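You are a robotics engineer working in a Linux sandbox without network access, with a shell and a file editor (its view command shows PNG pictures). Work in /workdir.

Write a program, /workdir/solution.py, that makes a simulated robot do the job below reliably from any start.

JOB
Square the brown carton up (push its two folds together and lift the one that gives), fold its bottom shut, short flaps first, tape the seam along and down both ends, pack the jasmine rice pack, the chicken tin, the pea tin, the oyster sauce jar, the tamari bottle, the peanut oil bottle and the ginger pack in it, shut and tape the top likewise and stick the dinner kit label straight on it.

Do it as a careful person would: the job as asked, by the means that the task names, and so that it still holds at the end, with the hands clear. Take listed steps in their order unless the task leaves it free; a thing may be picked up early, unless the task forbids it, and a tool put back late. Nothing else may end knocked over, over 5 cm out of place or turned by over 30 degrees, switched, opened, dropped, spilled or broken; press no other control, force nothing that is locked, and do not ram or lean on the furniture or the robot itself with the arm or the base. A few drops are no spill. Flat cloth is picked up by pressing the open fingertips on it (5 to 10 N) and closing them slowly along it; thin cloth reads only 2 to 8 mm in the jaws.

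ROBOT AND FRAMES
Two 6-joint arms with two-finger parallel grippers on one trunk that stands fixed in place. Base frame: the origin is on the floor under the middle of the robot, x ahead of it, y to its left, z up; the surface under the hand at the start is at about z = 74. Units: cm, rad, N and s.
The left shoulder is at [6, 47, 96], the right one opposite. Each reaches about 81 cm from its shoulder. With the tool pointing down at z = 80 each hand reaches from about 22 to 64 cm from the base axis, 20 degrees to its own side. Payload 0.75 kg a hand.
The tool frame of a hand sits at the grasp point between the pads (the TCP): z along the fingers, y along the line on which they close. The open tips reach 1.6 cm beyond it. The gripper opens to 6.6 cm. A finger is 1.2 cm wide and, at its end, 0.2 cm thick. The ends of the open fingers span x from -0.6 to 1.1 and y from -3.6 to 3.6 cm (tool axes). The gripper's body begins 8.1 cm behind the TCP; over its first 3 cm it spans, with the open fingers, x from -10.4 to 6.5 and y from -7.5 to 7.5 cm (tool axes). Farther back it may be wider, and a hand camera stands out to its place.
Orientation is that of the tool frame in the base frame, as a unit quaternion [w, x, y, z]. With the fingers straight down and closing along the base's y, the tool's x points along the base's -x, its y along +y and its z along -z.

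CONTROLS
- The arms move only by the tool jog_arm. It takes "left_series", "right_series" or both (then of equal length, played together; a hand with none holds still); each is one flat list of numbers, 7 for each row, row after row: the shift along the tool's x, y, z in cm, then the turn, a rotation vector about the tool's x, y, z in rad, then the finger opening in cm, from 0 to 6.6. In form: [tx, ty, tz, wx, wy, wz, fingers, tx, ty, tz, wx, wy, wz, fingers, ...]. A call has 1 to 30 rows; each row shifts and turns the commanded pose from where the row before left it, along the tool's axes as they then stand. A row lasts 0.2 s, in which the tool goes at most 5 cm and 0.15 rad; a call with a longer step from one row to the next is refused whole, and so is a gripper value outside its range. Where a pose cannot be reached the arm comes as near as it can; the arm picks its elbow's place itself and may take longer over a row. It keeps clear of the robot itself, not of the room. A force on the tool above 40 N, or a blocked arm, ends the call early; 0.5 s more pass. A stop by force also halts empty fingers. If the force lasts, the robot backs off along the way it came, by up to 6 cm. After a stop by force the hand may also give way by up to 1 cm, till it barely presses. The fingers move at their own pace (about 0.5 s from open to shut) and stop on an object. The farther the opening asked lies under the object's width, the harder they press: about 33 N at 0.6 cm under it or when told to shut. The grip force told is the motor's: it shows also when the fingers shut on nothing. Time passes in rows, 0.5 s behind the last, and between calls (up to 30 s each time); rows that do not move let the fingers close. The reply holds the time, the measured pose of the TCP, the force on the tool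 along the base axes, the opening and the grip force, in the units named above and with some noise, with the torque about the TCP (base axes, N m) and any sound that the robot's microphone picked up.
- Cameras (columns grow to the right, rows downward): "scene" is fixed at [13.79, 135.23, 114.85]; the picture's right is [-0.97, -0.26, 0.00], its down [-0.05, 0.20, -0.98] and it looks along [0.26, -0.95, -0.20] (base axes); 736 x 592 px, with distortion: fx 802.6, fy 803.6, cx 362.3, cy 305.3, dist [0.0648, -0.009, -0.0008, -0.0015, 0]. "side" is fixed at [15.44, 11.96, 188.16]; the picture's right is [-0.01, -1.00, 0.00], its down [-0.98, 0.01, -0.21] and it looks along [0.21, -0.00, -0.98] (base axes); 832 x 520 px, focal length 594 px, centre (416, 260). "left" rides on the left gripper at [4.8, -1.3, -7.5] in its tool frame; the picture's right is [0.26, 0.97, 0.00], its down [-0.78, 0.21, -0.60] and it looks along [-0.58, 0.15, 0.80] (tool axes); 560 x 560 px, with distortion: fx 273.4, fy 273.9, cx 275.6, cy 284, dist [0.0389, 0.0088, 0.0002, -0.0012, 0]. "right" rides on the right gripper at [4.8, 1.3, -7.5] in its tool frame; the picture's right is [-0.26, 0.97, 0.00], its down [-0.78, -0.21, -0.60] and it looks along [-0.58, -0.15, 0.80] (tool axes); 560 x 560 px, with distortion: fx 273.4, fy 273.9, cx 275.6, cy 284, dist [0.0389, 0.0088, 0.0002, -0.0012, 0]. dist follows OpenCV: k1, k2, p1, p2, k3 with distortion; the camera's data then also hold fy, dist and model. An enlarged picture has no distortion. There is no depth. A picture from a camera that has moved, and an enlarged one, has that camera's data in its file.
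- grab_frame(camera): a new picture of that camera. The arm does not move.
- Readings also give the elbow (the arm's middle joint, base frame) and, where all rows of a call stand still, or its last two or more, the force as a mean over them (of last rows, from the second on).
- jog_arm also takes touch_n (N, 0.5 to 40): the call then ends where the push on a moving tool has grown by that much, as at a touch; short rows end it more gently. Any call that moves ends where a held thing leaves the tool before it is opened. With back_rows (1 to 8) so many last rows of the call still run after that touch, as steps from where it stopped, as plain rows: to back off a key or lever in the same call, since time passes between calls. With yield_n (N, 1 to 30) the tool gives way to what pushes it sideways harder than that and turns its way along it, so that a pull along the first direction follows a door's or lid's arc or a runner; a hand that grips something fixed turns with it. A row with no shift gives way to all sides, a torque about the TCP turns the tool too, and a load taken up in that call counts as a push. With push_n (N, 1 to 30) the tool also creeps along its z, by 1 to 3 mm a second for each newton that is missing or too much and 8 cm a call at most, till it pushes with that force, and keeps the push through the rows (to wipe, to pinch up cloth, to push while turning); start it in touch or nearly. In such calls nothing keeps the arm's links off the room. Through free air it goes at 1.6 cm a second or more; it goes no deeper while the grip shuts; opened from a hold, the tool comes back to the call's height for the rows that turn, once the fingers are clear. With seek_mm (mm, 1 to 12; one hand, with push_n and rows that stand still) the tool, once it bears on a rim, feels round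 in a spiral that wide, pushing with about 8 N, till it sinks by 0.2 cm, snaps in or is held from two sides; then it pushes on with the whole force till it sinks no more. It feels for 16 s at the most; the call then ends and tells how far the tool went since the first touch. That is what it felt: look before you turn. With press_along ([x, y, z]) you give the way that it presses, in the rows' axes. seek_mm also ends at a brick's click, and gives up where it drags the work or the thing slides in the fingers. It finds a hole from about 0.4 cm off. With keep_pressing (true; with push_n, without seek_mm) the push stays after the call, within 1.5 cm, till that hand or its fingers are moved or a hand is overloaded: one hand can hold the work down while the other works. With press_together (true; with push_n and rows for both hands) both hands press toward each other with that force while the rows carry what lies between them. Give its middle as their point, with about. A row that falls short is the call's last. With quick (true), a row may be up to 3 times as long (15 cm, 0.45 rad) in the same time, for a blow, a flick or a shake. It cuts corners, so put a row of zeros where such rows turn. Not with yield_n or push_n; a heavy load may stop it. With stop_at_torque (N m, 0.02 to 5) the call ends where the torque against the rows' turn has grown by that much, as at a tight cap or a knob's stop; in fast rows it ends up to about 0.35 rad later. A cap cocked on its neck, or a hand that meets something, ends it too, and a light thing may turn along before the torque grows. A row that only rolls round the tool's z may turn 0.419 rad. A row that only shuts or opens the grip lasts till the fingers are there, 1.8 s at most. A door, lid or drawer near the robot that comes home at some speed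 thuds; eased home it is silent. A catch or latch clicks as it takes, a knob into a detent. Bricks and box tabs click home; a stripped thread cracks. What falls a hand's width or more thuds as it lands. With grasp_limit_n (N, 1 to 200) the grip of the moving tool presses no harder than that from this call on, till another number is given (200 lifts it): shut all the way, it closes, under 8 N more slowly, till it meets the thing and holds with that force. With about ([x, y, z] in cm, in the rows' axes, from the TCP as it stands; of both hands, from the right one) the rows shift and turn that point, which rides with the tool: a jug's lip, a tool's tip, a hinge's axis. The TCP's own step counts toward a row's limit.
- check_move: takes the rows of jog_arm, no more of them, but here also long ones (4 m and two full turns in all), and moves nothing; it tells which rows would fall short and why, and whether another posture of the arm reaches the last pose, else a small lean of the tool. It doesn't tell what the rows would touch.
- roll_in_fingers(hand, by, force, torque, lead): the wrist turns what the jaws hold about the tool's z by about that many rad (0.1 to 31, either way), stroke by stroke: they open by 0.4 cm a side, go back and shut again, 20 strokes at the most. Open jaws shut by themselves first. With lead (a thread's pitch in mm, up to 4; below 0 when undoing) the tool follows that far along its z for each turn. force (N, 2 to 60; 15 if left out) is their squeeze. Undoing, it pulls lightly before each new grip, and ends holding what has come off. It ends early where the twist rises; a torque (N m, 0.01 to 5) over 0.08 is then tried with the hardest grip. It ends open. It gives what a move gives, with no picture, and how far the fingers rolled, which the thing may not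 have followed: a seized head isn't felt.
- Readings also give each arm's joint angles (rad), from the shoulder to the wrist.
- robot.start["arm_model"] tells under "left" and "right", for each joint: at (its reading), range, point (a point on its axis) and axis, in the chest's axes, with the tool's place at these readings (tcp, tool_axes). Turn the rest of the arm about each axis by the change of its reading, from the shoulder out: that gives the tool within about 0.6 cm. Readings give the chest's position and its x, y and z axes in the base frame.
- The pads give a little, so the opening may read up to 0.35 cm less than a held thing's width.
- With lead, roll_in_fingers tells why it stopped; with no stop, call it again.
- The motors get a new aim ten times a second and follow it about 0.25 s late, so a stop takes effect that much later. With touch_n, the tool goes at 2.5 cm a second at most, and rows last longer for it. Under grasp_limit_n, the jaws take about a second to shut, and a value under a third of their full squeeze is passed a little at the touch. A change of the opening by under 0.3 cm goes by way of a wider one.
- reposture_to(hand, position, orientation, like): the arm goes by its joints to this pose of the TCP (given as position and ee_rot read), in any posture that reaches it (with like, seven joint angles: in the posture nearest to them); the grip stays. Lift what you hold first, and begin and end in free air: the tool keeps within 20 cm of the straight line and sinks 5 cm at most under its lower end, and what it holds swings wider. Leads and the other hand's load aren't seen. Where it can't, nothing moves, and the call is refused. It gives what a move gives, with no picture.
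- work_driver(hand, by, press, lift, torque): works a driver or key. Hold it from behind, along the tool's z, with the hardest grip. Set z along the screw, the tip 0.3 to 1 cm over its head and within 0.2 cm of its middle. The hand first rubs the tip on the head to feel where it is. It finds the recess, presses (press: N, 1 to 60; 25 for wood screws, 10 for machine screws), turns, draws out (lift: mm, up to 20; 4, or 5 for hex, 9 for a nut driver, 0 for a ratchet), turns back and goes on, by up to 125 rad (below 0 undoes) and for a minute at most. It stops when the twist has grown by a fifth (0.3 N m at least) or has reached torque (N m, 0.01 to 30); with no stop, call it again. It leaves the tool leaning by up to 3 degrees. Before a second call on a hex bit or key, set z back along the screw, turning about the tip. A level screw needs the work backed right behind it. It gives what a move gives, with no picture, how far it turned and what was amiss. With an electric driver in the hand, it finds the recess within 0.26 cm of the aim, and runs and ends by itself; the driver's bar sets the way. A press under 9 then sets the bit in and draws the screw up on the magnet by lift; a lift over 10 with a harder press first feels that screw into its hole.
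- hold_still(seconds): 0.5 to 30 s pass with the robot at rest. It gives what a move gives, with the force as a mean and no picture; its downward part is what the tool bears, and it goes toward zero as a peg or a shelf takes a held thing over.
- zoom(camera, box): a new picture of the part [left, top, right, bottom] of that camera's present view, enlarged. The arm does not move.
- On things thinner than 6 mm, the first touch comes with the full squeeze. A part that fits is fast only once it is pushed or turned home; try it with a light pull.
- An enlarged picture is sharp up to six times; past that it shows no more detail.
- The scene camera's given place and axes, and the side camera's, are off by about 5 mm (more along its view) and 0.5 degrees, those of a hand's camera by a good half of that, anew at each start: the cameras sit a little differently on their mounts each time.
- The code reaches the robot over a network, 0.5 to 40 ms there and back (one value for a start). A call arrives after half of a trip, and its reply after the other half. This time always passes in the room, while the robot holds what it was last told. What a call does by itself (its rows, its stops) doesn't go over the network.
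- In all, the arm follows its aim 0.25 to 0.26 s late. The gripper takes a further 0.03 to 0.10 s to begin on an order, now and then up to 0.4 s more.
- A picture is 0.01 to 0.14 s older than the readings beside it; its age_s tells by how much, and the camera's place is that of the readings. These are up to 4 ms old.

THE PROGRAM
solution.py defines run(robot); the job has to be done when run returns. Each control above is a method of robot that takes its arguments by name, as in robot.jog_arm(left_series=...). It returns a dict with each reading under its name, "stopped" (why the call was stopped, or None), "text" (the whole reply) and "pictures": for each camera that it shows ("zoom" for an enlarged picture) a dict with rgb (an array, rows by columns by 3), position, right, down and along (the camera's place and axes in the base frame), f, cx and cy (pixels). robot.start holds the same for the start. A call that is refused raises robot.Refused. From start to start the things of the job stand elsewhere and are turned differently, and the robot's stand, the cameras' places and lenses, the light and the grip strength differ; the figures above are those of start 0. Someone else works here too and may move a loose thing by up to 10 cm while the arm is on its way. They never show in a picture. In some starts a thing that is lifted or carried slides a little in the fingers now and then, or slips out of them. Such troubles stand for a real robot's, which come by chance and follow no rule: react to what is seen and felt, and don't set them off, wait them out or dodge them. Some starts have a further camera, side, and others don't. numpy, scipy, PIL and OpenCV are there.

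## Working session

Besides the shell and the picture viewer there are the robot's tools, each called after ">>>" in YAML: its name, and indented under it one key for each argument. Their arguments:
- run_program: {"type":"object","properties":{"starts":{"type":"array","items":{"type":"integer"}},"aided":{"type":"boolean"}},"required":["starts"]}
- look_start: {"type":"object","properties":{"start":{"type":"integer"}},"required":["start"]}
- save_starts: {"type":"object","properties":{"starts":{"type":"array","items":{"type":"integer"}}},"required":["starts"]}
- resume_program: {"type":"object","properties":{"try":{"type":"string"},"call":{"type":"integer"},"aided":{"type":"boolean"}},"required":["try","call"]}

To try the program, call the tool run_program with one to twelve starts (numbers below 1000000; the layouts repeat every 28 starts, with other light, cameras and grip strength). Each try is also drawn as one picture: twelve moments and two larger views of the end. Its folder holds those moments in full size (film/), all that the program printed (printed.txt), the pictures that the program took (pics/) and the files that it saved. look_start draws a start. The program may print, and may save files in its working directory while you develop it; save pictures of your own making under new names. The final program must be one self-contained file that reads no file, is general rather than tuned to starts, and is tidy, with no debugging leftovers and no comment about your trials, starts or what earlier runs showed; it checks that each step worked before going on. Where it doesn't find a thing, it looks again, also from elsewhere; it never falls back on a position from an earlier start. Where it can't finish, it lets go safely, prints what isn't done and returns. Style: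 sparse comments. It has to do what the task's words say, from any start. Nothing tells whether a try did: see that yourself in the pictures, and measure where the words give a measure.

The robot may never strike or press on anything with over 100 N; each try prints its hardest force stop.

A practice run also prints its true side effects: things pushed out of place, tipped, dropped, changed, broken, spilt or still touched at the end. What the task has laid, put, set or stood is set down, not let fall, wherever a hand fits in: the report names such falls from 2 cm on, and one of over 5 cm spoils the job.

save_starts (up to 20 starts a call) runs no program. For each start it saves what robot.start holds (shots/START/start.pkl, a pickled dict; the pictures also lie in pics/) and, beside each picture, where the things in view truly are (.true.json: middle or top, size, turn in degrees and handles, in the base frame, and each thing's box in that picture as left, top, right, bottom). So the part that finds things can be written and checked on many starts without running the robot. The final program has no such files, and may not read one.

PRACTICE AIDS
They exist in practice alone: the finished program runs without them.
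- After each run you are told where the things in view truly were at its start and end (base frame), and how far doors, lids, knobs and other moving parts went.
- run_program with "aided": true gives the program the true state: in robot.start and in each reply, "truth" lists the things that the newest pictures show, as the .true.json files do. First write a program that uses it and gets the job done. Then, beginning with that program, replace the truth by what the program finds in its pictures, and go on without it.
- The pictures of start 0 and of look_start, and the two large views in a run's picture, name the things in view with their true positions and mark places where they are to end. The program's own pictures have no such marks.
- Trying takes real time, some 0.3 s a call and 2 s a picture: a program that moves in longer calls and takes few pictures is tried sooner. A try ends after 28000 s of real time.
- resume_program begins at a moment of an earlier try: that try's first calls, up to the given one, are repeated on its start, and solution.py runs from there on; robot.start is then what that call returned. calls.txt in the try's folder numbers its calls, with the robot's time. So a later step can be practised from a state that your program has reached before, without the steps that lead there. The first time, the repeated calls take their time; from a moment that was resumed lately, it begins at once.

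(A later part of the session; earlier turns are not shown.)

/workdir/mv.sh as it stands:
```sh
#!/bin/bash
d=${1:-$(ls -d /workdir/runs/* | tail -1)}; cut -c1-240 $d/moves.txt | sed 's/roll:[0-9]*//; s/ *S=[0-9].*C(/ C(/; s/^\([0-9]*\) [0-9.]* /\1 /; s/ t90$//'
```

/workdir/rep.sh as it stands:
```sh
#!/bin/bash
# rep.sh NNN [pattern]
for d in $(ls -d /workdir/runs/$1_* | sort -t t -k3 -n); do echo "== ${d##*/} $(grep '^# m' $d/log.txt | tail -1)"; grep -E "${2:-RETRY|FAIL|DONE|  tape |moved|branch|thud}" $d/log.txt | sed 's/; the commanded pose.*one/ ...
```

>>> run_program:
  starts: [3,7,26,16,6,8]
  aided: true

```text
start 3: the program ran to its end; ended at 347 s after 236 calls; force stops 0; side effects: kit carton left bottom is still touched; picture: runs/070_start3/film.png
truly, at the start (base frame, cm): brown carton middle [45.2, -3.2, 74.2], turned -85.0 degrees; jasmine rice pack middle [32.3, 29.1, 78.4], turned 124.0 degrees; brown carton inside top [40.3, -3.6, 82.3], turned -85.0 degrees; chicken tin middle [34.4, 16.8, 77.0], turned 97.0 degrees; pea tin middle [44.2, 26.3, 77.7], turned 137.0 degrees; oyster sauce jar middle [61.2, 18.0, 77.3], turned 109.0 degrees; tamari bottle middle [55.9, 35.0, 78.5], turned 18.0 degrees; peanut oil bottle middle [43.9, 35.5, 78.0], turned 144.0 degrees; ginger pack middle [53.5, 25.4, 77.0], turned -131.0 degrees; dinner kit label middle [70.6, -29.9, 81.5], turned -113.0 degrees; brown carton left bottom flap middle [35.8, -0.9, 74.8], turned to 0.0 degrees (shut 90.0, open 0.0); brown carton front bottom flap middle [35.6, -4.0, 74.2], turned to 0.0 degrees (shut 90.0, open 0.0); brown carton back bottom flap middle [37.0, -19.9, 75.1], turned to 0.0 degrees (shut 90.0, open 0.0); brown carton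 left wall middle [45.0, -0.2, 74.8], turned to 2.0 degrees (shut 90.0, open 0.0); brown carton back wall middle [46.6, -19.1, 75.1], turned to 178.0 degrees (shut 90.0, open 0.0); brown carton left top flap middle [54.2, 0.6, 74.8], turned to 0.0 degrees (shut 90.0, open 0.0)
truly, at the end (base frame, cm): brown carton middle [45.9, 4.0, 91.9], turned 147.0 degrees; jasmine rice pack middle [30.9, 45.8, 78.4], turned 179.0 degrees; brown carton inside top [40.8, -3.8, 93.9], turned 147.0 degrees; chicken tin middle [40.1, 45.6, 77.0], turned 147.0 degrees; pea tin middle [49.4, 45.6, 77.7], turned 168.0 degrees; oyster sauce jar middle [56.8, 45.5, 77.3], turned 140.0 degrees; tamari bottle middle [30.9, 38.1, 78.5], turned 6.0 degrees; peanut oil bottle middle [35.3, 33.5, 78.0], turned 144.0 degrees; ginger pack middle [61.0, 39.3, 77.0], turned 172.0 degrees; dinner kit label middle [70.6, -29.9, 81.5], turned -113.0 degrees; brown carton left bottom flap middle [50.3, -11.6, 97.9], turned to -1.8 degrees (shut 90.0, open 0.0); brown carton back bottom flap middle [37.1, -12.6, 95.6], turned to -2.4 degrees (shut 90.0, open 0.0); brown carton left wall middle [51.8, -8.9, 89.2], turned to 95.6 degrees (shut 90.0, open 0.0); brown carton front bottom flap middle [44.1, 1.2, 100.9], turned to 2.5 degrees (shut 90.0, open 0.0); brown carton back wall middle [38.9, -9.8, 86.5], turned to 84.4 degrees (shut 90.0, open 0.0); brown carton right bottom flap middle [31.3, 0.7, 97.9], turned to -1.3 degrees (shut 90.0, open 0.0)
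truly, parts that move: brown carton left bottom flap turns from 90 (shut) to 0 (open) degrees: 0 at the start, -2.6 to 5 on the way, -1.8 at the end; brown carton front bottom flap turns from 90 (shut) to 0 (open) degrees: 0 at the start, -5.3 to 18.4 on the way, 2.5 at the end; brown carton back bottom flap turns from 90 (shut) to 0 (open) degrees: 0 at the start, -13.6 to 0 on the way, -2.4 at the end; brown carton left wall turns from 90 (shut) to 0 (open) degrees: 2 at the start, 2 to 135 on the way, 95.6 at the end; brown carton back wall turns from 90 (shut) to 0 (open) degrees: 178 at the start, 45 to 178 on the way, 84.4 at the end; brown carton left top flap turns from 90 (shut) to 0 (open) degrees: 0 at the start, -1 to 0 on the way, -1 at the end; brown carton front top flap turns from 90 (shut) to 0 (open) degrees: 0 at the start, 0 to 0 on the way, 0 at the end; brown carton right wall turns from 90 (shut) to 0 (open) degrees: 2 at the start, 2 to 99 on the way, 95.8 at the end
the carton does not look as it should

start 7: the program ran to its end; ended at 560 s after 335 calls; force stops 2, the hardest at 40 N; side effects: kit carton is still touched; kit carton back is still touched; picture: runs/070_start7/film.png
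truly, at the start (base frame, cm): brown carton middle [31.4, -13.7, 74.2], turned -82.0 degrees; jasmine rice pack middle [41.8, 15.9, 78.4], turned -72.0 degrees; brown carton inside top [26.5, -14.4, 82.3], turned -82.0 degrees; chicken tin middle [48.7, 25.0, 77.0], turned -36.0 degrees; pea tin middle [52.9, 5.0, 77.7], turned 32.0 degrees; oyster sauce jar middle [55.2, 16.2, 77.3], turned 0.0 degrees; tamari bottle middle [44.5, 6.5, 78.5], turned -63.0 degrees; peanut oil bottle middle [59.0, 27.7, 78.0], turned 60.0 degrees; ginger pack middle [31.9, 16.5, 77.0], turned -57.0 degrees; dinner kit label middle [68.5, -42.0, 81.5], turned -113.0 degrees; flame ring middle [45.4, 69.0, 74.6], turned -90.0 degrees; burner cap middle [54.1, 69.0, 74.6], turned -90.0 degrees; burner head middle [36.7, 60.3, 75.2], turned -125.0 degrees; flame ring middle [45.4, 60.3, 74.6], turned -90.0 degrees; brown carton back wall middle [33.6, -29.6, 75.1], turned to 178.0 degrees (shut 90.0, open 0.0); brown carton back top flap middle [43.2, -28.2, 75.1], turned to 0.0 degrees (shut 90.0, open 0.0)
truly, at the end (base frame, cm): brown carton middle [43.5, 6.7, 79.7], turned -24.0 degrees; jasmine rice pack middle [24.9, 30.6, 78.4], turned -41.0 degrees; brown carton inside top [40.2, -0.8, 74.8], turned -24.0 degrees; chicken tin middle [34.3, 30.2, 77.0], turned -36.0 degrees; pea tin middle [25.1, 21.3, 77.7], turned -59.0 degrees; oyster sauce jar middle [42.1, 30.5, 77.3], turned 8.0 degrees; tamari bottle middle [51.0, 30.5, 78.5], turned -38.0 degrees; peanut oil bottle middle [59.0, 27.7, 78.0], turned 60.0 degrees; ginger pack middle [32.7, 23.0, 77.0], turned -39.0 degrees; dinner kit label middle [68.5, -42.0, 81.5], turned -113.0 degrees; brown carton back wall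 middle [36.2, -8.0, 79.8], turned to 88.0 degrees (shut 90.0, open 0.0); brown carton back top flap middle [36.2, -8.0, 89.4], turned to -1.3 degrees (shut 90.0, open 0.0); brown carton front top flap middle [43.5, 6.6, 89.4], turned to 1.4 degrees (shut 90.0, open 0.0); brown carton front bottom flap middle [41.9, 3.0, 74.2], turned to 90.3 degrees (shut 90.0, open 0.0); brown carton back bottom flap middle [37.9, -4.3, 74.2], turned to 89.9 degrees (shut 90.0, open 0.0); brown carton right bottom flap middle [46.4, -3.5, 74.6], turned to 90.0 degrees (shut 90.0, open 0.0)
truly, parts that move: brown carton back wall turns from 90 (shut) to 0 (open) degrees: 178 at the start, 85.3 to 178 on the way, 88 at the end; brown carton back top flap turns from 90 (shut) to 0 (open) degrees: 0 at the start, -2.2 to 0 on the way, -1.3 at the end; brown carton front top flap turns from 90 (shut) to 0 (open) degrees: 0 at the start, 0 to 1.9 on the way, 1.4 at the end; brown carton left wall turns from 90 (shut) to 0 (open) degrees: 2 at the start, 2 to 135 on the way, 92 at the end; brown carton left top flap turns from 90 (shut) to 0 (open) degrees: 0 at the start, -1.3 to 0 on the way, -1.1 at the end; brown carton back bottom flap turns from 90 (shut) to 0 (open) degrees: 0 at the start, -7 to 90.3 on the way, 89.9 at the end; brown carton front bottom flap turns from 90 (shut) to 0 (open) degrees: 0 at the start, -0.8 to 90.4 on the way, 90.3 at the end; brown carton left bottom flap turns from 90 (shut) to 0 (open) degrees: 0 at the start, -3.3 to 142.4 on the way, 90.6 at the end
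stopped in row 5 (right hand): the force on the tool passed its limit at 40 N (the readings are from after the stop); the commanded pose is now the measured one
stopped in row 10 (right hand): the force on the tool passed its limit at 40 N (the readings are from after the stop); the commanded pose is now the measured one

start 26: the program ran to its end; ended at 470 s after 279 calls; force stops 0; side effects: kit carton front bottom is still touched; kit gun is still touched; picture: runs/070_start26/film.png
truly, at the start (base frame, cm): brown carton middle [44.7, 8.0, 74.2], turned -90.0 degrees; jasmine rice pack middle [31.3, 38.6, 78.4], turned 162.0 degrees; brown carton inside top [39.7, 8.0, 82.3], turned -90.0 degrees; chicken tin middle [53.1, 30.5, 77.0], turned 168.0 degrees; pea tin middle [63.1, 13.4, 77.7], turned 106.0 degrees; oyster sauce jar middle [35.6, 47.8, 77.3], turned -118.0 degrees; tamari bottle middle [61.1, 44.0, 78.5], turned 158.0 degrees; peanut oil bottle middle [52.9, 22.9, 78.0], turned 94.0 degrees; ginger pack middle [38.9, 40.2, 77.0], turned 29.0 degrees; dinner kit label middle [66.7, -31.0, 81.5], turned -90.0 degrees; brown carton back bottom flap middle [35.1, -8.0, 75.1], turned to 0.0 degrees (shut 90.0, open 0.0); brown carton front bottom flap middle [35.1, 8.0, 74.2], turned to 0.0 degrees (shut 90.0, open 0.0); brown carton left bottom flap middle [35.5, 11.0, 74.8], turned to 0.0 degrees (shut 90.0, open 0.0); brown carton back wall middle [44.7, -8.0, 75.1], turned to 178.0 degrees (shut 90.0, open 0.0); brown carton left wall middle [44.7, 11.0, 74.8], turned to 2.0 degrees (shut 90.0, open 0.0); brown carton back top flap middle [54.3, -8.0, 75.1], turned to 0.0 degrees (shut 90.0, open 0.0)
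truly, at the end (base frame, cm): brown carton middle [43.7, 1.2, 87.6], turned 156.0 degrees; jasmine rice pack middle [31.3, 38.6, 78.4], turned 162.0 degrees; brown carton inside top [40.4, -6.3, 92.6], turned 156.0 degrees; chicken tin middle [42.8, 50.4, 77.0], turned -143.0 degrees; pea tin middle [51.7, 50.3, 77.7], turned 106.0 degrees; oyster sauce jar middle [35.6, 47.8, 77.3], turned -118.0 degrees; tamari bottle middle [61.1, 44.0, 78.5], turned 158.0 degrees; peanut oil bottle middle [59.4, 50.2, 78.0], turned 85.0 degrees; ginger pack middle [39.7, 42.8, 77.0], turned -7.0 degrees; dinner kit label middle [66.7, -31.0, 81.5], turned -90.0 degrees; brown carton front bottom flap middle [42.0, -2.6, 93.2], turned to 90.3 degrees (shut 90.0, open 0.0); brown carton left bottom flap middle [47.1, -9.5, 92.8], turned to 90.4 degrees (shut 90.0, open 0.0); red tape gun middle [28.1, -9.4, 114.4], turned -19.0 degrees; brown carton back bottom flap middle [39.3, -10.3, 93.2], turned to 90.1 degrees (shut 90.0, open 0.0); brown carton right bottom flap middle [34.2, -3.5, 92.7], turned to 92.3 degrees (shut 90.0, open 0.0); brown carton left wall middle [50.9, -11.0, 87.6], turned to 92.2 degrees (shut 90.0, open 0.0)
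truly, parts that move: brown carton back bottom flap turns from 90 (shut) to 0 (open) degrees: 0 at the start, -5.2 to 90.3 on the way, 90.1 at the end; brown carton front bottom flap turns from 90 (shut) to 0 (open) degrees: 0 at the start, -1 to 90.4 on the way, 90.3 at the end; brown carton left bottom flap turns from 90 (shut) to 0 (open) degrees: 0 at the start, -3.4 to 136.5 on the way, 90.4 at the end; brown carton back wall turns from 90 (shut) to 0 (open) degrees: 178 at the start, 87.7 to 178 on the way, 87.8 at the end; brown carton left wall turns from 90 (shut) to 0 (open) degrees: 2 at the start, 2 to 135 on the way, 92.2 at the end; brown carton back top flap turns from 90 (shut) to 0 (open) degrees: 0 at the start, 0 to 0 on the way, 0 at the end; brown carton left top flap turns from 90 (shut) to 0 (open) degrees: 0 at the start, -0.1 to 0 on the way, -0.1 at the end; brown carton front top flap turns from 90 (shut) to 0 (open) degrees: 0 at the start, 0 to 0 on the way, 0 at the end
right hand out of reach, approached as far as the arm can

start 16: the program ran to its end; ended at 515 s after 309 calls; force stops 0; side effects: kit carton front bottom is still touched; kit gun is still touched; picture: runs/070_start16/film.png
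truly, at the start (base frame, cm): brown carton middle [30.1, -13.0, 74.2], turned -83.0 degrees; jasmine rice pack middle [61.4, -10.8, 78.4], turned -49.0 degrees; brown carton inside top [25.1, -13.6, 82.3], turned -83.0 degrees; chicken tin middle [33.2, 16.0, 77.0], turned 112.0 degrees; pea tin middle [55.3, 13.7, 77.7], turned -7.0 degrees; oyster sauce jar middle [46.9, 5.0, 77.3], turned 41.0 degrees; tamari bottle middle [42.9, 13.9, 78.5], turned 45.0 degrees; peanut oil bottle middle [30.8, 28.2, 78.0], turned -54.0 degrees; ginger pack middle [37.3, 5.4, 77.0], turned -71.0 degrees; dinner kit label middle [72.0, -46.7, 81.5], turned -88.0 degrees; brown carton left top flap middle [38.9, -8.9, 74.8], turned to 0.0 degrees (shut 90.0, open 0.0); brown carton left wall middle [29.7, -10.0, 74.8], turned to 2.0 degrees (shut 90.0, open 0.0); brown carton front top flap middle [39.6, -11.9, 74.2], turned to 0.0 degrees (shut 90.0, open 0.0); brown carton back wall middle [31.9, -28.9, 75.1], turned to 178.0 degrees (shut 90.0, open 0.0); brown carton left bottom flap middle [20.5, -11.1, 74.8], turned to 0.0 degrees (shut 90.0, open 0.0); brown carton front bottom flap middle [20.5, -14.1, 74.2], turned to 0.0 degrees (shut 90.0, open 0.0)
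truly, at the end (base frame, cm): brown carton middle [43.9, 1.1, 87.6], turned 156.0 degrees; jasmine rice pack middle [25.4, 15.3, 78.4], turned 4.0 degrees; brown carton inside top [40.7, -6.4, 92.6], turned 156.0 degrees; chicken tin middle [38.8, 30.3, 77.0], turned 130.0 degrees; pea tin middle [25.3, 24.0, 77.7], turned 2.0 degrees; oyster sauce jar middle [53.8, 30.5, 77.3], turned 71.0 degrees; tamari bottle middle [61.4, 30.5, 78.5], turned 72.0 degrees; peanut oil bottle middle [30.8, 28.2, 78.0], turned -54.0 degrees; ginger pack middle [31.2, 19.9, 77.0], turned -47.0 degrees; dinner kit label middle [72.0, -46.7, 81.5], turned -88.0 degrees; brown carton front bottom flap middle [42.3, -2.6, 93.2], turned to 90.4 degrees (shut 90.0, open 0.0); brown carton left bottom flap middle [47.4, -9.5, 92.8], turned to 90.9 degrees (shut 90.0, open 0.0); red tape gun middle [26.6, -8.6, 115.3], turned 2.0 degrees; brown carton back bottom flap middle [39.5, -10.4, 93.2], turned to 90.1 degrees (shut 90.0, open 0.0); brown carton left wall middle [51.2, -11.0, 87.6], turned to 91.9 degrees (shut 90.0, open 0.0); brown carton right bottom flap middle [34.4, -3.5, 92.6], turned to 93.0 degrees (shut 90.0, open 0.0)
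truly, parts that move: brown carton left top flap turns from 90 (shut) to 0 (open) degrees: 0 at the start, -1.3 to 0 on the way, -1.2 at the end; brown carton left wall turns from 90 (shut) to 0 (open) degrees: 2 at the start, 2 to 135 on the way, 91.9 at the end; brown carton front top flap turns from 90 (shut) to 0 (open) degrees: 0 at the start, 0 to 0.3 on the way, 0.3 at the end; brown carton back wall turns from 90 (shut) to 0 (open) degrees: 178 at the start, 85 to 178 on the way, 88.1 at the end; brown carton left bottom flap turns from 90 (shut) to 0 (open) degrees: 0 at the start, -3.3 to 140.1 on the way, 90.9 at the end; brown carton front bottom flap turns from 90 (shut) to 0 (open) degrees: 0 at the start, -0.7 to 90.4 on the way, 90.4 at the end; brown carton right wall turns from 90 (shut) to 0 (open) degrees: 2 at the start, 2 to 135 on the way, 91.9 at the end; brown carton right top flap turns from 90 (shut) to 0 (open) degrees: -0 at the start, -0 to 0.3 on the way, 0.3 at the end
right hand out of reach, approached as far as the arm can

start 6: the program ran to its end; ended at 302 s after 195 calls; force stops 0; side effects: kit carton left bottom is still touched; picture: runs/070_start6/film.png
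truly, at the start (base frame, cm): brown carton middle [47.7, -1.4, 74.2], turned -97.0 degrees; jasmine rice pack middle [61.1, 34.0, 78.4], turned 84.0 degrees; brown carton inside top [42.8, -0.9, 82.3], turned -97.0 degrees; chicken tin middle [62.9, 16.3, 77.0], turned -8.0 degrees; pea tin middle [43.9, 30.1, 77.7], turned 3.0 degrees; oyster sauce jar middle [39.8, 18.7, 77.3], turned -5.0 degrees; tamari bottle middle [53.1, 26.5, 78.5], turned -163.0 degrees; peanut oil bottle middle [33.0, 30.6, 78.0], turned 175.0 degrees; ginger pack middle [38.7, 40.8, 77.0], turned 10.0 degrees; dinner kit label middle [72.6, -29.8, 81.5], turned -62.0 degrees; brown carton front bottom flap middle [38.1, -0.3, 74.2], turned to 0.0 degrees (shut 90.0, open 0.0); brown carton left bottom flap middle [38.9, 2.6, 74.8], turned to 0.0 degrees (shut 90.0, open 0.0); brown carton back bottom flap middle [36.2, -16.2, 75.1], turned to 0.0 degrees (shut 90.0, open 0.0); brown carton left wall middle [48.1, 1.6, 74.8], turned to 2.0 degrees (shut 90.0, open 0.0); brown carton right bottom flap middle [36.3, -19.2, 74.5], turned to -0.0 degrees (shut 90.0, open 0.0); brown carton back wall middle [45.8, -17.3, 75.1], turned to 178.0 degrees (shut 90.0, open 0.0)
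truly, at the end (base frame, cm): brown carton middle [45.8, 4.0, 92.0], turned 149.0 degrees; jasmine rice pack middle [61.1, 34.0, 78.4], turned 84.0 degrees; brown carton inside top [41.0, -4.1, 93.9], turned 149.0 degrees; chicken tin middle [30.6, 45.4, 77.0], turned 82.0 degrees; pea tin middle [45.8, 45.2, 77.7], turned 31.0 degrees; oyster sauce jar middle [53.2, 45.2, 77.3], turned 32.0 degrees; tamari bottle middle [30.7, 37.8, 78.5], turned -156.0 degrees; peanut oil bottle middle [33.0, 30.6, 78.0], turned 175.0 degrees; ginger pack middle [38.7, 40.8, 77.0], turned 10.0 degrees; dinner kit label middle [72.6, -29.8, 81.5], turned -62.0 degrees; brown carton left bottom flap middle [50.3, -11.2, 97.9], turned to -1.1 degrees (shut 90.0, open 0.0); brown carton back bottom flap middle [37.0, -12.5, 95.4], turned to -1.4 degrees (shut 90.0, open 0.0); brown carton left wall middle [51.9, -8.5, 89.2], turned to 92.8 degrees (shut 90.0, open 0.0); brown carton front bottom flap middle [44.1, 1.3, 101.1], turned to -1.4 degrees (shut 90.0, open 0.0); brown carton back wall middle [38.7, -9.6, 86.4], turned to 87.2 degrees (shut 90.0, open 0.0); brown carton right bottom flap middle [30.9, 0.2, 97.9], turned to -1.4 degrees (shut 90.0, open 0.0)
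truly, parts that move: brown carton front bottom flap turns from 90 (shut) to 0 (open) degrees: 0 at the start, -5.2 to 14.2 on the way, -1.4 at the end; brown carton left bottom flap turns from 90 (shut) to 0 (open) degrees: 0 at the start, -3 to 5 on the way, -1.1 at the end; brown carton back bottom flap turns from 90 (shut) to 0 (open) degrees: 0 at the start, -12.4 to 0 on the way, -1.4 at the end; brown carton left wall turns from 90 (shut) to 0 (open) degrees: 2 at the start, 2 to 135 on the way, 92.8 at the end; brown carton right bottom flap turns from 90 (shut) to 0 (open) degrees: -0 at the start, -7.5 to 9.1 on the way, -1.4 at the end; brown carton back wall turns from 90 (shut) to 0 (open) degrees: 178 at the start, 87.2 to 178 on the way, 87.2 at the end; brown carton left top flap turns from 90 (shut) to 0 (open) degrees: 0 at the start, -0.1 to 0 on the way, -0.1 at the end; brown carton right wall turns from 90 (shut) to 0 (open) degrees: 2 at the start, 2 to 135 on the way, 96.7 at the end
the carton does not look as it should

start 8: the program ran to its end; ended at 436 s after 251 calls; force stops 0; side effects: kit carton back bottom is still touched; kit carton front bottom is still touched; kit gun is still touched; picture: runs/070_start8/film.png
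truly, at the start (base frame, cm): brown carton middle [45.7, 2.4, 74.2], turned -88.0 degrees; jasmine rice pack middle [36.3, 42.6, 78.4], turned 129.0 degrees; brown carton inside top [40.7, 2.2, 82.3], turned -88.0 degrees; chicken tin middle [44.3, 22.6, 77.0], turned -81.0 degrees; pea tin middle [45.7, 31.3, 77.7], turned 81.0 degrees; oyster sauce jar middle [37.2, 31.0, 77.3], turned -149.0 degrees; tamari bottle middle [63.2, 31.7, 78.5], turned 43.0 degrees; peanut oil bottle middle [53.1, 31.0, 78.0], turned 31.0 degrees; ginger pack middle [28.6, 30.3, 77.0], turned -58.0 degrees; dinner kit label middle [75.2, -33.0, 81.5], turned -116.0 degrees; brown carton back bottom flap middle [36.6, -13.9, 75.1], turned to 0.0 degrees (shut 90.0, open 0.0); brown carton front bottom flap middle [36.0, 2.1, 74.2], turned to 0.0 degrees (shut 90.0, open 0.0); brown carton left bottom flap middle [36.3, 5.1, 74.8], turned to 0.0 degrees (shut 90.0, open 0.0); brown carton right bottom flap middle [37.1, -16.9, 74.5], turned to -0.0 degrees (shut 90.0, open 0.0); brown carton back wall middle [46.2, -13.6, 75.1], turned to 178.0 degrees (shut 90.0, open 0.0); brown carton left wall middle [45.6, 5.4, 74.8], turned to 2.0 degrees (shut 90.0, open 0.0)
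truly, at the end (base frame, cm): brown carton middle [45.3, 1.9, 87.6], turned 157.0 degrees; jasmine rice pack middle [36.3, 42.6, 78.4], turned 129.0 degrees; brown carton inside top [42.1, -5.6, 92.6], turned 157.0 degrees; chicken tin middle [44.3, 45.4, 77.0], turned -31.0 degrees; pea tin middle [53.3, 45.5, 77.7], turned 104.0 degrees; oyster sauce jar middle [30.8, 37.9, 77.3], turned -101.0 degrees; tamari bottle middle [63.2, 31.7, 78.5], turned 43.0 degrees; peanut oil bottle middle [60.6, 45.3, 78.0], turned 52.0 degrees; ginger pack middle [28.6, 30.3, 77.0], turned -58.0 degrees; dinner kit label middle [75.2, -33.0, 81.5], turned -116.0 degrees; brown carton right bottom flap middle [35.9, -2.8, 92.7], turned to 91.0 degrees (shut 90.0, open 0.0); red tape gun middle [47.9, -7.9, 108.6], turned -143.0 degrees; brown carton right wall middle [32.1, -1.4, 87.6], turned to 92.2 degrees (shut 90.0, open 0.0); brown carton front bottom flap middle [43.7, -1.8, 93.2], turned to 90.3 degrees (shut 90.0, open 0.0); brown carton back bottom flap middle [41.1, -9.6, 93.2], turned to 90.3 degrees (shut 90.0, open 0.0); brown carton back wall middle [39.5, -13.4, 87.6], turned to 87.8 degrees (shut 90.0, open 0.0)
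truly, parts that move: brown carton back bottom flap turns from 90 (shut) to 0 (open) degrees: 0 at the start, -11.3 to 90.3 on the way, 90.3 at the end; brown carton front bottom flap turns from 90 (shut) to 0 (open) degrees: 0 at the start, -4.4 to 90.3 on the way, 90.3 at the end; brown carton left bottom flap turns from 90 (shut) to 0 (open) degrees: 0 at the start, -2.3 to 144.5 on the way, 90.1 at the end; brown carton right bottom flap turns from 90 (shut) to 0 (open) degrees: -0 at the start, -0.5 to 150.7 on the way, 91 at the end; brown carton back wall turns from 90 (shut) to 0 (open) degrees: 178 at the start, 45 to 178 on the way, 87.8 at the end; brown carton left wall turns from 90 (shut) to 0 (open) degrees: 2 at the start, 2 to 135 on the way, 92.3 at the end; brown carton right wall turns from 90 (shut) to 0 (open) degrees: 2 at the start, 2 to 135 on the way, 92.2 at the end; brown carton left top flap turns from 90 (shut) to 0 (open) degrees: 0 at the start, -1.4 to 0 on the way, -1.3 at the end
the tape does not stick
```

```bash
cd /workdir; ./rep.sh 070 'RETRY|FAIL|DONE|  tape |  gun|branch|thud|out of reach'; ./mv.sh runs/070_start6 | awk '/# m5/{f=1} f' | cut -c1-210 | head -14
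```

```text
== 070_start3 # m5 call 216 t 311 real 719 stand it up
FAIL 5 square it Trouble('the carton does not look as it should') [('attempt', 1724), ('square', 1349), ('measure', 1033)]
== 070_start6 # m5 call 175 t 267 real 611 stand it up
FAIL 5 square it Trouble('the carton does not look as it should') [('attempt', 1724), ('square', 1349), ('measure', 1033)]
== 070_start7 # m9 call 326 t 537 real 1348 make room for packing
  RETRY 166 stopped in row 5 (right hand): the force on the tool passed its limit at 40 N (the reading [('slide_to_bed', 1272)]
  gun 275 (1.0,0.3,-0.5) (0.5,-3.0,-0.9) sup 0.80  R(8.8,0.6,3.5)T(8.8,1.1,3.4)t94
  gun 278 (0.9,0.4,-0.6) (0.5,-3.4,-1.7) sup 0.81  R(8.9,0.1,4.4)T(8.8,0.6,4.4)t91
  gun 287 (2.2,0.5,-0.5) (0.5,-4.9,-2.6) sup 0.78  R(10.0,0.6,1.4)T(10.5,0.8,2.4)t92
  tape 300067787988868887999 000000333 999999600 2
FAIL 9 turn the carton over Trouble('stopped in row 10 (right hand): the force on the tool passed its limit at 40 N') [('attempt', 1724), ('turn_over', 1436), ('move', 621), ('play', 605), ('require', 20)]
== 070_start8 # m7 call 219 t 381 real 924 fold the bottom
  gun 234 (0.3,0.4,-0.0) (0.1,-3.7,-1.6) sup 0.77  R(9.1,1.4,4.1)T(8.9,1.5,4.0)t94
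  gun 237 (0.2,0.8,-0.0) (0.1,-3.9,-3.1) sup 0.76  R(9.3,0.2,4.3)T(9.0,0.3,4.2)t90
  gun 246 (2.7,1.4,0.3) (0.3,-4.2,-3.3) sup 0.73  R(9.5,0.3,0.1)T(10.2,0.6,2.2)t90
FAIL 7 tape the bottom Trouble('the tape does not stick') [('attempt', 1724), ('tape', 1601), ('require', 20)]
== 070_start16 # m7 call 247 t 414 real 917 fold the bottom
  gun 262 (0.7,0.5,-0.3) (0.2,-4.6,-0.7) sup 0.85  R(8.5,1.5,3.9)T(8.6,1.9,3.8)t96
  gun 265 (0.7,0.6,-0.4) (0.3,-5.4,-1.7) sup 0.83  R(9.2,0.4,4.4)T(9.0,0.5,4.3)t91
  gun 282 (1.4,0.7,-0.4) (0.7,-7.4,-1.8) sup 0.82  R(9.7,0.8,1.9)T(9.9,1.1,1.8)t92
   -- 308 {'right hand out of reach, approached as far as the arm can': "row 4 (row 4: the arm can't take that pose from this posture; short by 2.9 cm and 0.017 rad)"}
FAIL 7 tape the bottom Trouble('right hand out of reach, approached as far as the arm can') [('slide', 489), ('move', 486), ('move', 621), ('play', 605), ('require', 20)]
== 070_start26 # m7 call 217 t 370 real 832 fold the bottom
  gun 232 (0.4,0.5,0.0) (0.2,-4.6,0.0) sup 0.61  R(8.2,1.9,4.4)T(8.5,1.9,4.3)t95
  gun 235 (0.5,0.8,-0.0) (0.0,-4.5,-0.0) sup 0.52  R(8.6,0.3,4.4)T(9.1,0.6,4.4)t90
  gun 252 (1.1,1.0,0.0) (0.6,-6.1,-1.4) sup 0.57  R(10.2,0.9,1.9)T(10.7,1.0,1.7)t92
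   -- 278 {'right hand out of reach, approached as far as the arm can': "row 4 (row 4: the arm can't take that pose from this posture; short by 3.2 cm and 0.017 rad)"}
   branch 278 [ 0.8 -0.6  2.2 -2.  -0.4  1.8] [ 1.1 -0.4  2.1  0.5  0.  -0.7]
FAIL 7 tape the bottom Trouble('right hand out of reach, approached as far as the arm can') [('slide', 489), ('move', 486), ('move', 621), ('play', 605), ('require', 20)]
# m5 call 175 t 267 real 611 stand it up
176 square:1338 | l (35.3,-4.6,105.9) e(0.2,0.0,0.2) F[-6, 8, -3] g4.49 C(41.5,3.9,87.7) y-128
177 square:1339 take:1333 | l (35.7,-9.2,102.1) e(0.8,0.4,1.4) F[-7, 17, 4] g4.49 C(42.0,3.6,87.7) y-129
178 square:1339 take:1334 | l (35.9,-9.4,102.1) e(0.9,0.2,1.4) F[-3, 11, 5] g0.24 C(42.2,3.4,87.7) y-129
179 square:1340 bring:1330 | l (36.7,14.8,101.8) e(-0.6,-0.9,1.1) F[-11, -1, 7] g0.28 | r (48.1,-9.8,99.9) e(0.1,0.2,-0.5) F[13, 12, 1] g0.35 C(42.6,9.8,87.2) y127 t88
181 square:1342 bring:1330 | l (26.1,3.1,103.3) e(0.4,-0.1,2.6) F[-5, 12, 14] g0.28 | r (49.5,-4.2,102.0) e(1.5,-1.1,1.7) F[-2, -10, 6] g0.41 C(39.4,10.5,92.3) y178 t107
182 square:1343 bring:1330 | l (30.6,0.6,103.9) e(-0.0,-0.3,3.2) F[-6, 7, 16] g0.2 | r (48.6,-14.5,99.6) e(0.4,-0.3,-0.7) F[12, 6, 0] g0.25 C(45.0,3.6,92.4) y155 t113
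183 square:1346 bring:1330 | l (30.7,0.4,103.9) e(0.1,-0.5,3.7) F[4, -3, 27] g0.21 | r (48.6,-14.7,99.6) e(0.4,-0.5,-0.2) F[8, 3, 2] g0.25 C(45.0,3.5,92.4) y155 t113
184 square:1347 | l (30.2,0.3,102.3) e(-0.4,-0.6,2.1) F[-1, -5, 17] g4.42 C(46.9,2.8,91.8) y151 t110
185 square:1348 | l (32.7,5.2,104.8) e(0.0,-0.1,-0.3) F[3, -5, -2] g4.5 C(46.6,4.7,92.2) y145 t109
186 square:1349 measure:1024 look:928 | l (38.8,18.1,120.9) e(0.3,0.2,-0.4) F[1, -1, -4] g6.6 C(45.8,4.0,91.8) y149 t110
189 square:1349 measure:1024 look:928 | l (23.0,6.5,113.5) e(0.1,-0.0,-0.4) F[3, -9, 5] g6.6 C(45.8,4.0,91.9) y149 t110
192 square:1349 measure:1024 look:928 | l (28.4,19.1,108.5) e(0.1,0.0,0.1) F[2, -7, 3] g6.6 C(45.8,4.0,92.0) y149 t110
 measure 194 sup 0.27/611 at(39.5,-6.5) y-25 S90 [0, 0, 0, 0] err(-2.9,-3.1,-4.4)6 |  S=93
```

```bash
cd /workdir; for s in 070_start3 070_start6 070_start8 070_start26 070_start7 064_start3; do echo == $s; awk '/# m4/{f=1} f' runs/$s/log.txt | grep -m1 measure | cut -c1-120; grep -E '^[0-9]+ .* square:' runs/$s/moves.txt | head -5 | tail -4 | sed 's/^[0-9]* [0-9.]* square:[0-9]* //' | cut -c1-220; done; ls runs/070_start6/ | grep v_ | tail -4; ls runs/070_start6/film
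```

```text
== 070_start3
  measure 215 sup 0.79/167 at(41.1,-3.3) y55 S36 [0, -1, 1, 1] err(-0.3,0.5,0.3)1 |  S=36
take:1333 | l (35.3,-8.8,102.3) e(0.7,0.4,1.6) F[-5, 16, 4] g4.48  S=40 C(41.7,3.8,87.7) y-130 t90
take:1334 | l (35.3,-9.0,102.3) e(0.7,0.3,1.6) F[-6, 17, 4] g0.23  S=38 rb=4 C(41.9,3.7,87.7) y-129 t90
bring:1330 | l (36.6,15.0,101.9) e(-0.8,-0.9,1.2) F[-9, -2, 8] g0.29 | r (47.9,-9.2,99.9) e(-0.1,0.5,-0.5) F[12, 14, -1] g0.36 S=135 bb=-14 fb=-5 lb=2 rb=9 C(42.5,9.9,87.2) y127 t87
bring:1330 | l (25.6,3.3,103.3) e(-0.1,-0.2,2.6) F[-5, 11, 14] g0.35 | r (49.2,-3.6,102.1) e(1.2,-0.8,1.7) F[-3, -9, 5] g0.51  S=99 bb=-2 lb=5 rb=-7 C(38.8,10.7,92.3) y177 t108
== 070_start6
  measure 174 sup 0.82/164 at(41.5,-3.7) y54 S36 [1, -2, 1, 2] err(0.0,0.5,0.5)2 |  S=36
take:1333 | l (35.7,-9.2,102.1) e(0.8,0.4,1.4) F[-7, 17, 4] g4.49  S=38 C(42.0,3.6,87.7) y-129 t90
take:1334 | l (35.9,-9.4,102.1) e(0.9,0.2,1.4) F[-3, 11, 5] g0.24  S=37 rb=3 C(42.2,3.4,87.7) y-129 t90
bring:1330 | l (36.7,14.8,101.8) e(-0.6,-0.9,1.1) F[-11, -1, 7] g0.28 | r (48.1,-9.8,99.9) e(0.1,0.2,-0.5) F[13, 12, 1] g0.35 S=135 bb=-12 fb=-5 lb=2 rb=9 C(42.6,9.8,87.2) y127 t88
bring:1330 | l (26.1,3.1,103.3) e(0.4,-0.1,2.6) F[-5, 12, 14] g0.28 | r (49.5,-4.2,102.0) e(1.5,-1.1,1.7) F[-2, -10, 6] g0.41  S=95 lb=5 rb=-8 C(39.4,10.5,92.3) y178 t107
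== 070_start8
  measure 174 sup 0.78/151 at(41.6,-4.3) y53 S37 [2, -3, 0, 3] err(-0.7,-0.1,0.4)-0 |  S=36
take:1333 | l (35.5,-9.8,101.9) e(0.6,0.3,1.2) F[-7, 16, 2] g4.51  S=38 C(42.5,3.6,87.6) y-129 t90
take:1334 | l (35.5,-9.9,101.8) e(0.6,0.2,1.1) F[-7, 15, 1] g0.24  S=38 rb=3 C(42.6,3.5,87.6) y-129 t90
bring:1330 | l (36.5,14.1,101.8) e(-0.8,-1.2,1.1) F[-12, -5, 7] g0.36 | r (48.1,-10.2,99.5) e(0.1,0.2,-0.8) F[15, 16, 0] g0.35  S=135 bb=-11 fb=-4 rb=8 C(43.5,10.1,87.6) y127 t90
bring:1330 | l (26.0,2.7,101.9) e(0.3,-0.1,1.2) F[-2, 10, 9] g0.25 | r (48.4,-3.7,100.6) e(0.4,-0.2,0.3) F[-10, -9, 0] g0.25  S=90 C(38.3,8.3,88.5) y-179 t92
== 070_start26
  measure 172 sup 0.58/177 at(39.5,-2.7) y41 S49 [0, -9, -1, -4] err(-0.1,0.6,0.2)1 |  S=49
take:1333 | l (31.0,-7.0,100.9) e(0.1,0.0,0.2) F[-6, 10, -1] g4.49  S=49 C(39.5,4.9,87.9) y-140 t86
take:1334 | l (31.0,-7.1,100.8) e(0.1,-0.2,0.1) F[-3, 7, 0] g0.25  S=49 C(39.5,4.8,87.9) y-140 t86
bring:1330 | l (35.8,14.9,100.6) e(-1.6,-1.1,-0.2) F[-14, -9, 0] g0.39 | r (47.8,-8.8,99.9) e(-0.2,0.9,-0.5) F[18, 19, 2] g0.52  S=135 bb=-5 lb=-3 C(42.8,11.3,87.9) y123 t89
bring:1330 | l (25.8,3.3,100.3) e(0.1,-0.1,-0.4) F[-4, 6, 0] g0.26 | r (48.1,-2.7,100.2) e(0.1,0.1,-0.1) F[-12, -8, -4] g0.26  S=91 C(36.8,8.7,88.0) y178 t90
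== 070_start7
  measure 214 sup 0.78/155 at(40.7,-8.1) y49 S41 [2, -4, -2, 4] err(-0.6,0.4,0.4)0 |  S=41
take:1333 | l (32.7,-14.1,100.8) e(-0.5,-0.6,0.1) F[-8, 15, -3] g4.52  S=40 C(41.1,-0.4,87.7) y-130 t90
take:1334 | l (32.9,-14.2,100.8) e(-0.2,-0.6,0.1) F[-8, 14, 0] g0.23  S=41 rb=-4 C(41.0,-0.4,87.7) y-130 t90
bring:1330 | l (35.6,9.3,100.7) e(-1.8,-1.6,0.0) F[-12, -4, 1] g0.35 | r (47.9,-14.4,100.2) e(-0.1,0.4,-0.2) F[15, 16, -1] g0.35  S=135 bb=-7 lb=-2 rb=3 C(43.4,5.8,87.8) y126 t91
bring:1330 | l (25.4,-2.0,100.9) e(-0.3,-0.4,0.2) F[-3, 9, 2] g0.24 | r (47.8,-8.0,100.4) e(-0.2,-0.1,0.0) F[-10, -6, 0] g0.23  S=90 C(37.1,3.6,88.0) y-180 t91
== 064_start3
  measure 237 sup 0.75/151 at(41.2,-3.5) y56 S35 [2, -2, 1, 3] err(-0.5,0.4,0.4)0 |  S=34
| l (36.4,-8.9,102.0) e(1.5,0.7,1.3) F[-8, 20, 8] g4.51  S=37 C(42.3,3.4,87.7) y-128 t90
| l (36.5,-9.1,102.0) e(1.6,0.6,1.3) F[-8, 21, 7] g0.24  S=35 lb=2 rb=2 C(42.7,3.1,87.7) y-126 t91
bring:1309 | l (37.0,15.2,101.4) e(-0.3,-0.8,0.7) F[-12, 2, 10] g0.39 | r (48.3,-9.9,99.9) e(0.3,-0.2,-0.5) F[16, 10, 1] g0.32 S=135 bb=-17 fb=-6 lb=5 rb=11 C(42.7,9.2,87.1) y128 t86
bring:1309 | l (26.2,3.5,101.8) e(0.5,0.1,1.1) F[-4, 12, 13] g0.25 | r (48.3,-3.0,100.8) e(0.3,-0.2,0.4) F[-9, -9, -2] g0.27  S=87 bb=-6 rb=3 C(37.9,7.9,88.3) y-176 t91
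v_0163_carton.jpg
v_0174_carton.jpg
v_0194_carton.jpg
v_0195_fail.jpg
00_0s.png
01_17s.png
02_33s.png
03_55s.png
04_78s.png
05_96s.png
06_129s.png
07_154s.png
08_182s.png
09_217s.png
10_259s.png
11_302s.png
```

```bash
cd /workdir; cat > tm.sh <<'E'
#!/bin/bash
grep -E 'R\(.*T\(|rip|snap|  tape ' runs/$1/moves.txt | sed -E "s/^([0-9]+) .*F(\[[^]]*\]) g([0-9.]*) R/\1 R/; s/ +S=.*C\(/ C(/; s/ t90$//; s/,(87|79)\.[0-9]\) y/) /; s/.*-- [0-9]+ \{'heard': (.*)\}/  \1/; s/ +gun [0-9]+ .*sup/ gauge/" | awk '{ if ($0 ~ /^  /) printf "%s", $0; else printf "\n%s", $0 }' | sed -E 's/ \([^)]*\)//g; s/["'"'"']//g'
E
chmod +x tm.sh; ./tm.sh 070_start7;  ./tm.sh 070_start16; ./tm.sh 070_start8 | tail -14
```

```text
271 R(30.9,-45.1,-10.8)T(32.0,-45.1,-11.7)t90 C(43.6,-0.3) 160
272 R(31.5,-45.2,7.0)T(32.2,-45.2,5.9)t91 C(43.6,-0.3) 160
273 R(8.7,-0.0,4.5)T(8.7,0.9,3.3)t94 C(43.6,-0.3) 160
 gauge 0.80  R(8.8,0.6,3.5)T(8.8,1.1,3.4)t94
276 R(8.7,0.0,4.3)T(8.8,0.4,4.3)t91 C(43.6,-0.3) 160
 gauge 0.81  R(8.9,0.1,4.4)T(8.8,0.6,4.4)t91
279 R(14.2,-0.2,3.5)T(14.1,0.2,3.5)t92 C(43.6,-0.3) 160
280 R(12.8,-0.5,-5.2)T(12.8,-0.1,-5.1)t91 C(43.6,-0.3) 160  rip
281 R(11.7,-0.3,-4.5)T(12.4,0.2,-5.1)t93 P5-0.5 C(43.6,-0.3) 160
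282 R(11.4,-0.4,-2.9)T(12.5,0.4,-3.7)t93 P5-1.1 C(43.6,-0.3) 160
283 R(11.4,-0.4,-0.8)T(12.5,0.4,-1.7)t93 P5-1.9 C(43.6,-0.3) 160
284 R(12.2,-0.2,-0.9)T(13.1,0.7,-1.7)t92 C(43.6,-0.3) 160
285 R(9.9,0.0,2.7)T(10.5,0.7,2.4)t92 C(43.6,-0.3) 160
 gauge 0.78  R(10.0,0.6,1.4)T(10.5,0.8,2.4)t92
288 R(9.8,0.1,2.1)T(10.3,0.5,3.1)t91 C(43.6,-0.3) 160
289 R(10.2,-0.9,0.5)T(10.5,-0.6,1.4)t88 P6-4.9 C(43.6,-0.3) 160  snap, rip
290 R(5.4,-0.7,0.3)T(5.8,-0.3,1.3)t89 P6-3.3 C(43.6,-0.3) 160  rip
291 R(-0.5,-0.8,0.4)T(-0.2,-0.4,1.3)t89 P6-3.4 C(43.6,-0.3) 160  rip, rip
293 R(-4.6,-0.6,0.4)T(-4.2,-0.5,1.4)t89 P6-3.5 C(43.4,0.0) 160  rip
297 R(-9.5,-0.8,0.4)T(-9.2,-0.5,1.4)t88 P6-5.9 C(43.4,0.0) 160  rip
298 R(-11.3,-0.4,0.4)T(-11.0,-0.2,1.4)t89 P2-1.7 C(43.4,0.0) 160
299 R(-13.8,0.1,1.0)T(-13.6,0.1,1.9)t90 C(43.4,0.0) 160
300 R(-13.0,0.2,-0.5)T(-13.7,0.4,-0.2)t90 C(43.4,0.0) 160  rip
301 R(-11.7,0.2,-0.0)T(-12.6,0.4,0.0)t91 P6-2.3 C(43.4,0.0) 160  rip
302 R(-11.6,-0.1,-2.1)T(-12.6,0.0,-2.1)t91 P6-3.7 C(43.4,0.0) 160
303 R(-11.5,-0.0,-4.0)T(-12.5,0.1,-4.1)t91 P6-4.4 C(43.4,0.0) 160  snap
304 R(-17.8,0.4,4.4)T(-18.4,0.5,5.3)t90 C(43.4,0.0) 160
305 R(-9.7,-16.3,9.9)T(-10.2,-17.3,10.0)t87 C(43.4,0.0) 160
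306 R(33.4,-44.5,-11.0)T(32.3,-45.0,-11.1)t93 C(43.4,0.0) 160
307 R(34.2,-41.3,-17.2)T(33.4,-42.4,-16.3)t11 C(43.4,0.0) 160  tape 300067787988868887999 000000333 999999600 2
258 R(31.7,-39.9,-10.7)T(32.3,-38.7,-11.4)t92 C(43.9,0.7) 157
259 R(32.4,-39.9,7.2)T(32.9,-38.8,6.5)t93 C(43.9,0.7) 157
260 R(8.7,0.2,4.6)T(8.5,1.5,3.8)t96 C(43.9,0.7) 157
 gauge 0.85  R(8.5,1.5,3.9)T(8.6,1.9,3.8)t96
263 R(8.7,0.4,4.5)T(8.8,0.7,4.3)t91 C(43.9,0.7) 157
 gauge 0.83  R(9.2,0.4,4.4)T(9.0,0.5,4.3)t91
266 R(13.9,0.0,3.6)T(13.8,0.1,3.5)t91 C(43.9,0.8) 157
267 R(12.7,-0.0,-5.1)T(12.8,0.2,-5.4)t90 C(43.9,0.8) 157
268 R(11.0,-0.1,-4.2)T(12.8,0.2,-5.8)t91 P5-2.3 C(43.9,0.8) 157
269 R(10.9,-0.1,-2.6)T(12.6,0.5,-4.3)t91 P5-3.0 C(43.9,0.8) 157
270 R(10.8,0.0,-0.6)T(12.7,0.4,-2.3)t91 P5-2.8 C(43.9,0.8) 157
271 R(12.5,1.4,-5.3)T(12.9,1.8,-6.1)t90 C(43.9,0.8) 157
272 R(11.0,1.3,-4.3)T(12.6,1.8,-6.1)t92 P5-2.3 C(43.9,0.8) 157
273 R(10.8,1.3,-2.6)T(12.7,1.7,-4.5)t92 P5-3.0 C(43.9,0.8) 157
274 R(10.8,1.4,-0.7)T(12.6,1.9,-2.6)t92 P5-2.9 C(43.9,0.8) 157
275 R(12.4,-1.2,-5.0)T(12.8,-0.4,-6.1)t92 C(43.9,0.8) 157
276 R(11.1,-1.4,-4.4)T(12.6,-0.6,-6.4)t93 P5-2.0 C(43.9,0.8) 157
277 R(10.7,-1.4,-2.5)T(12.7,-0.6,-4.8)t93 P5-3.3 C(43.9,0.8) 157
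278 R(10.8,-1.3,-0.6)T(12.5,-0.5,-2.7)t93 P5-3.4 C(43.9,0.8) 157
279 R(12.1,0.3,-0.4)T(12.9,1.0,-1.8)t92 C(43.9,0.8) 157
280 R(9.9,0.3,2.8)T(10.2,1.1,1.7)t92 C(43.9,0.8) 157
 gauge 0.82  R(9.7,0.8,1.9)T(9.9,1.1,1.8)t92
283 R(9.6,0.2,2.2)T(10.0,0.3,1.9)t90 C(43.9,0.8) 157  rip
284 R(9.8,-0.2,1.4)T(9.9,-0.0,1.3)t89 P6-1.3 C(43.9,0.8) 157  rip
285 R(5.6,-0.4,1.4)T(5.9,-0.3,1.3)t89 P6-2.6 C(43.9,0.8) 157  rip, rip
286 R(-0.7,-0.3,1.4)T(-0.6,-0.1,1.4)t89 P6-2.3 C(43.9,0.8) 157  rip
288 R(-4.5,-0.3,1.4)T(-4.2,-0.1,1.4)t89 P6-3.2 C(43.9,0.9) 156  rip
292 R(-9.3,-0.2,1.4)T(-9.2,-0.2,1.4)t89 P6-4.0 C(43.9,0.9) 156  rip
293 R(-11.1,0.1,1.5)T(-10.8,-0.0,1.4)t90 P2-2.3 C(43.9,1.0) 156
294 R(-13.6,0.4,1.3)T(-13.3,0.3,1.1)t90 C(43.9,1.0) 156
295 R(-13.1,0.3,-0.5)T(-12.7,0.3,-0.5)t91 C(43.9,1.0) 156
296 R(-11.1,0.1,-0.1)T(-12.7,0.1,-2.1)t92 P6-3.9 C(43.9,1.0) 156
297 R(-11.0,0.1,-1.7)T(-12.6,-0.1,-3.9)t92 P6-5.0 C(43.9,1.0) 156
298 R(-10.9,0.1,-3.7)T(-12.6,0.0,-5.9)t92 P6-5.3 C(43.9,1.0) 156
299 R(-12.9,1.5,-1.0)T(-14.6,1.1,-3.0)t90 C(43.9,1.1) 156
300 R(-10.9,1.3,0.2)T(-12.5,1.3,-1.9)t92 P6-5.0 C(43.9,1.1) 156
301 R(-10.9,1.3,-1.7)T(-12.5,1.1,-3.9)t92 P6-5.1 C(43.9,1.1) 156
302 R(-10.9,1.4,-3.6)T(-12.6,1.0,-5.9)t92 P6-5.8 C(43.9,1.1) 156
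303 R(-13.0,-1.2,-1.0)T(-14.7,-1.6,-3.0)t90 C(43.9,1.1) 156
304 R(-10.8,-1.2,0.2)T(-12.5,-1.3,-2.1)t92 P6-4.9 C(43.9,1.1) 156
305 R(-10.8,-1.2,-1.7)T(-12.5,-1.4,-4.1)t92 P6-5.3 C(43.9,1.1) 156
306 R(-10.8,-1.3,-3.8)T(-12.5,-1.4,-6.1)t92 P6-5.7 C(43.9,1.1) 156  snap
307 R(-17.8,0.4,4.2)T(-20.0,0.2,3.8)t91 C(43.9,1.1) 156
308 R(-13.6,-7.1,7.7)T(-15.5,-7.2,7.5)t93 C(43.9,1.1) 156235 R(8.9,0.2,4.3)T(8.7,0.2,4.3)t91 C(45.4,2.0) 157
 gauge 0.76  R(9.3,0.2,4.3)T(9.0,0.3,4.2)t90
238 R(14.4,-0.1,3.5)T(14.1,-0.1,3.6)t91 C(45.4,2.0) 157
239 R(13.0,-0.3,-5.3)T(12.8,-0.3,-5.2)t90 C(45.4,2.0) 157  rip
240 R(12.0,-0.3,-4.5)T(12.7,0.0,-5.4)t91 P5-0.9 C(45.4,1.9) 157
241 R(11.7,-0.4,-2.9)T(12.7,0.0,-4.0)t91 P5-1.9 C(45.3,1.9) 157
242 R(11.7,-0.2,-1.0)T(12.7,0.1,-2.2)t91 P5-1.8 C(45.3,1.9) 157
243 R(12.5,-0.0,-1.1)T(12.8,0.3,-1.8)t90 C(45.3,1.9) 157
244 R(10.2,0.1,2.7)T(10.1,0.5,2.3)t90 C(45.3,1.9) 157
 gauge 0.73  R(9.5,0.3,0.1)T(10.2,0.6,2.2)t90
247 R(9.7,0.1,1.9)T(10.3,0.3,4.0)t90 C(45.3,1.9) 157
248 R(10.5,-0.8,0.0)T(11.1,-0.6,2.1)t88 P6-6.1 C(45.3,1.9) 157  snap, rip
249 R(5.8,-0.8,-0.8)T(6.5,-0.5,1.4)t88 P6-5.7 C(45.3,1.9) 157
250 R(0.1,-0.8,-0.7)T(0.6,-0.4,1.4)t87 P6-6.3 C(45.3,1.9) 157
```

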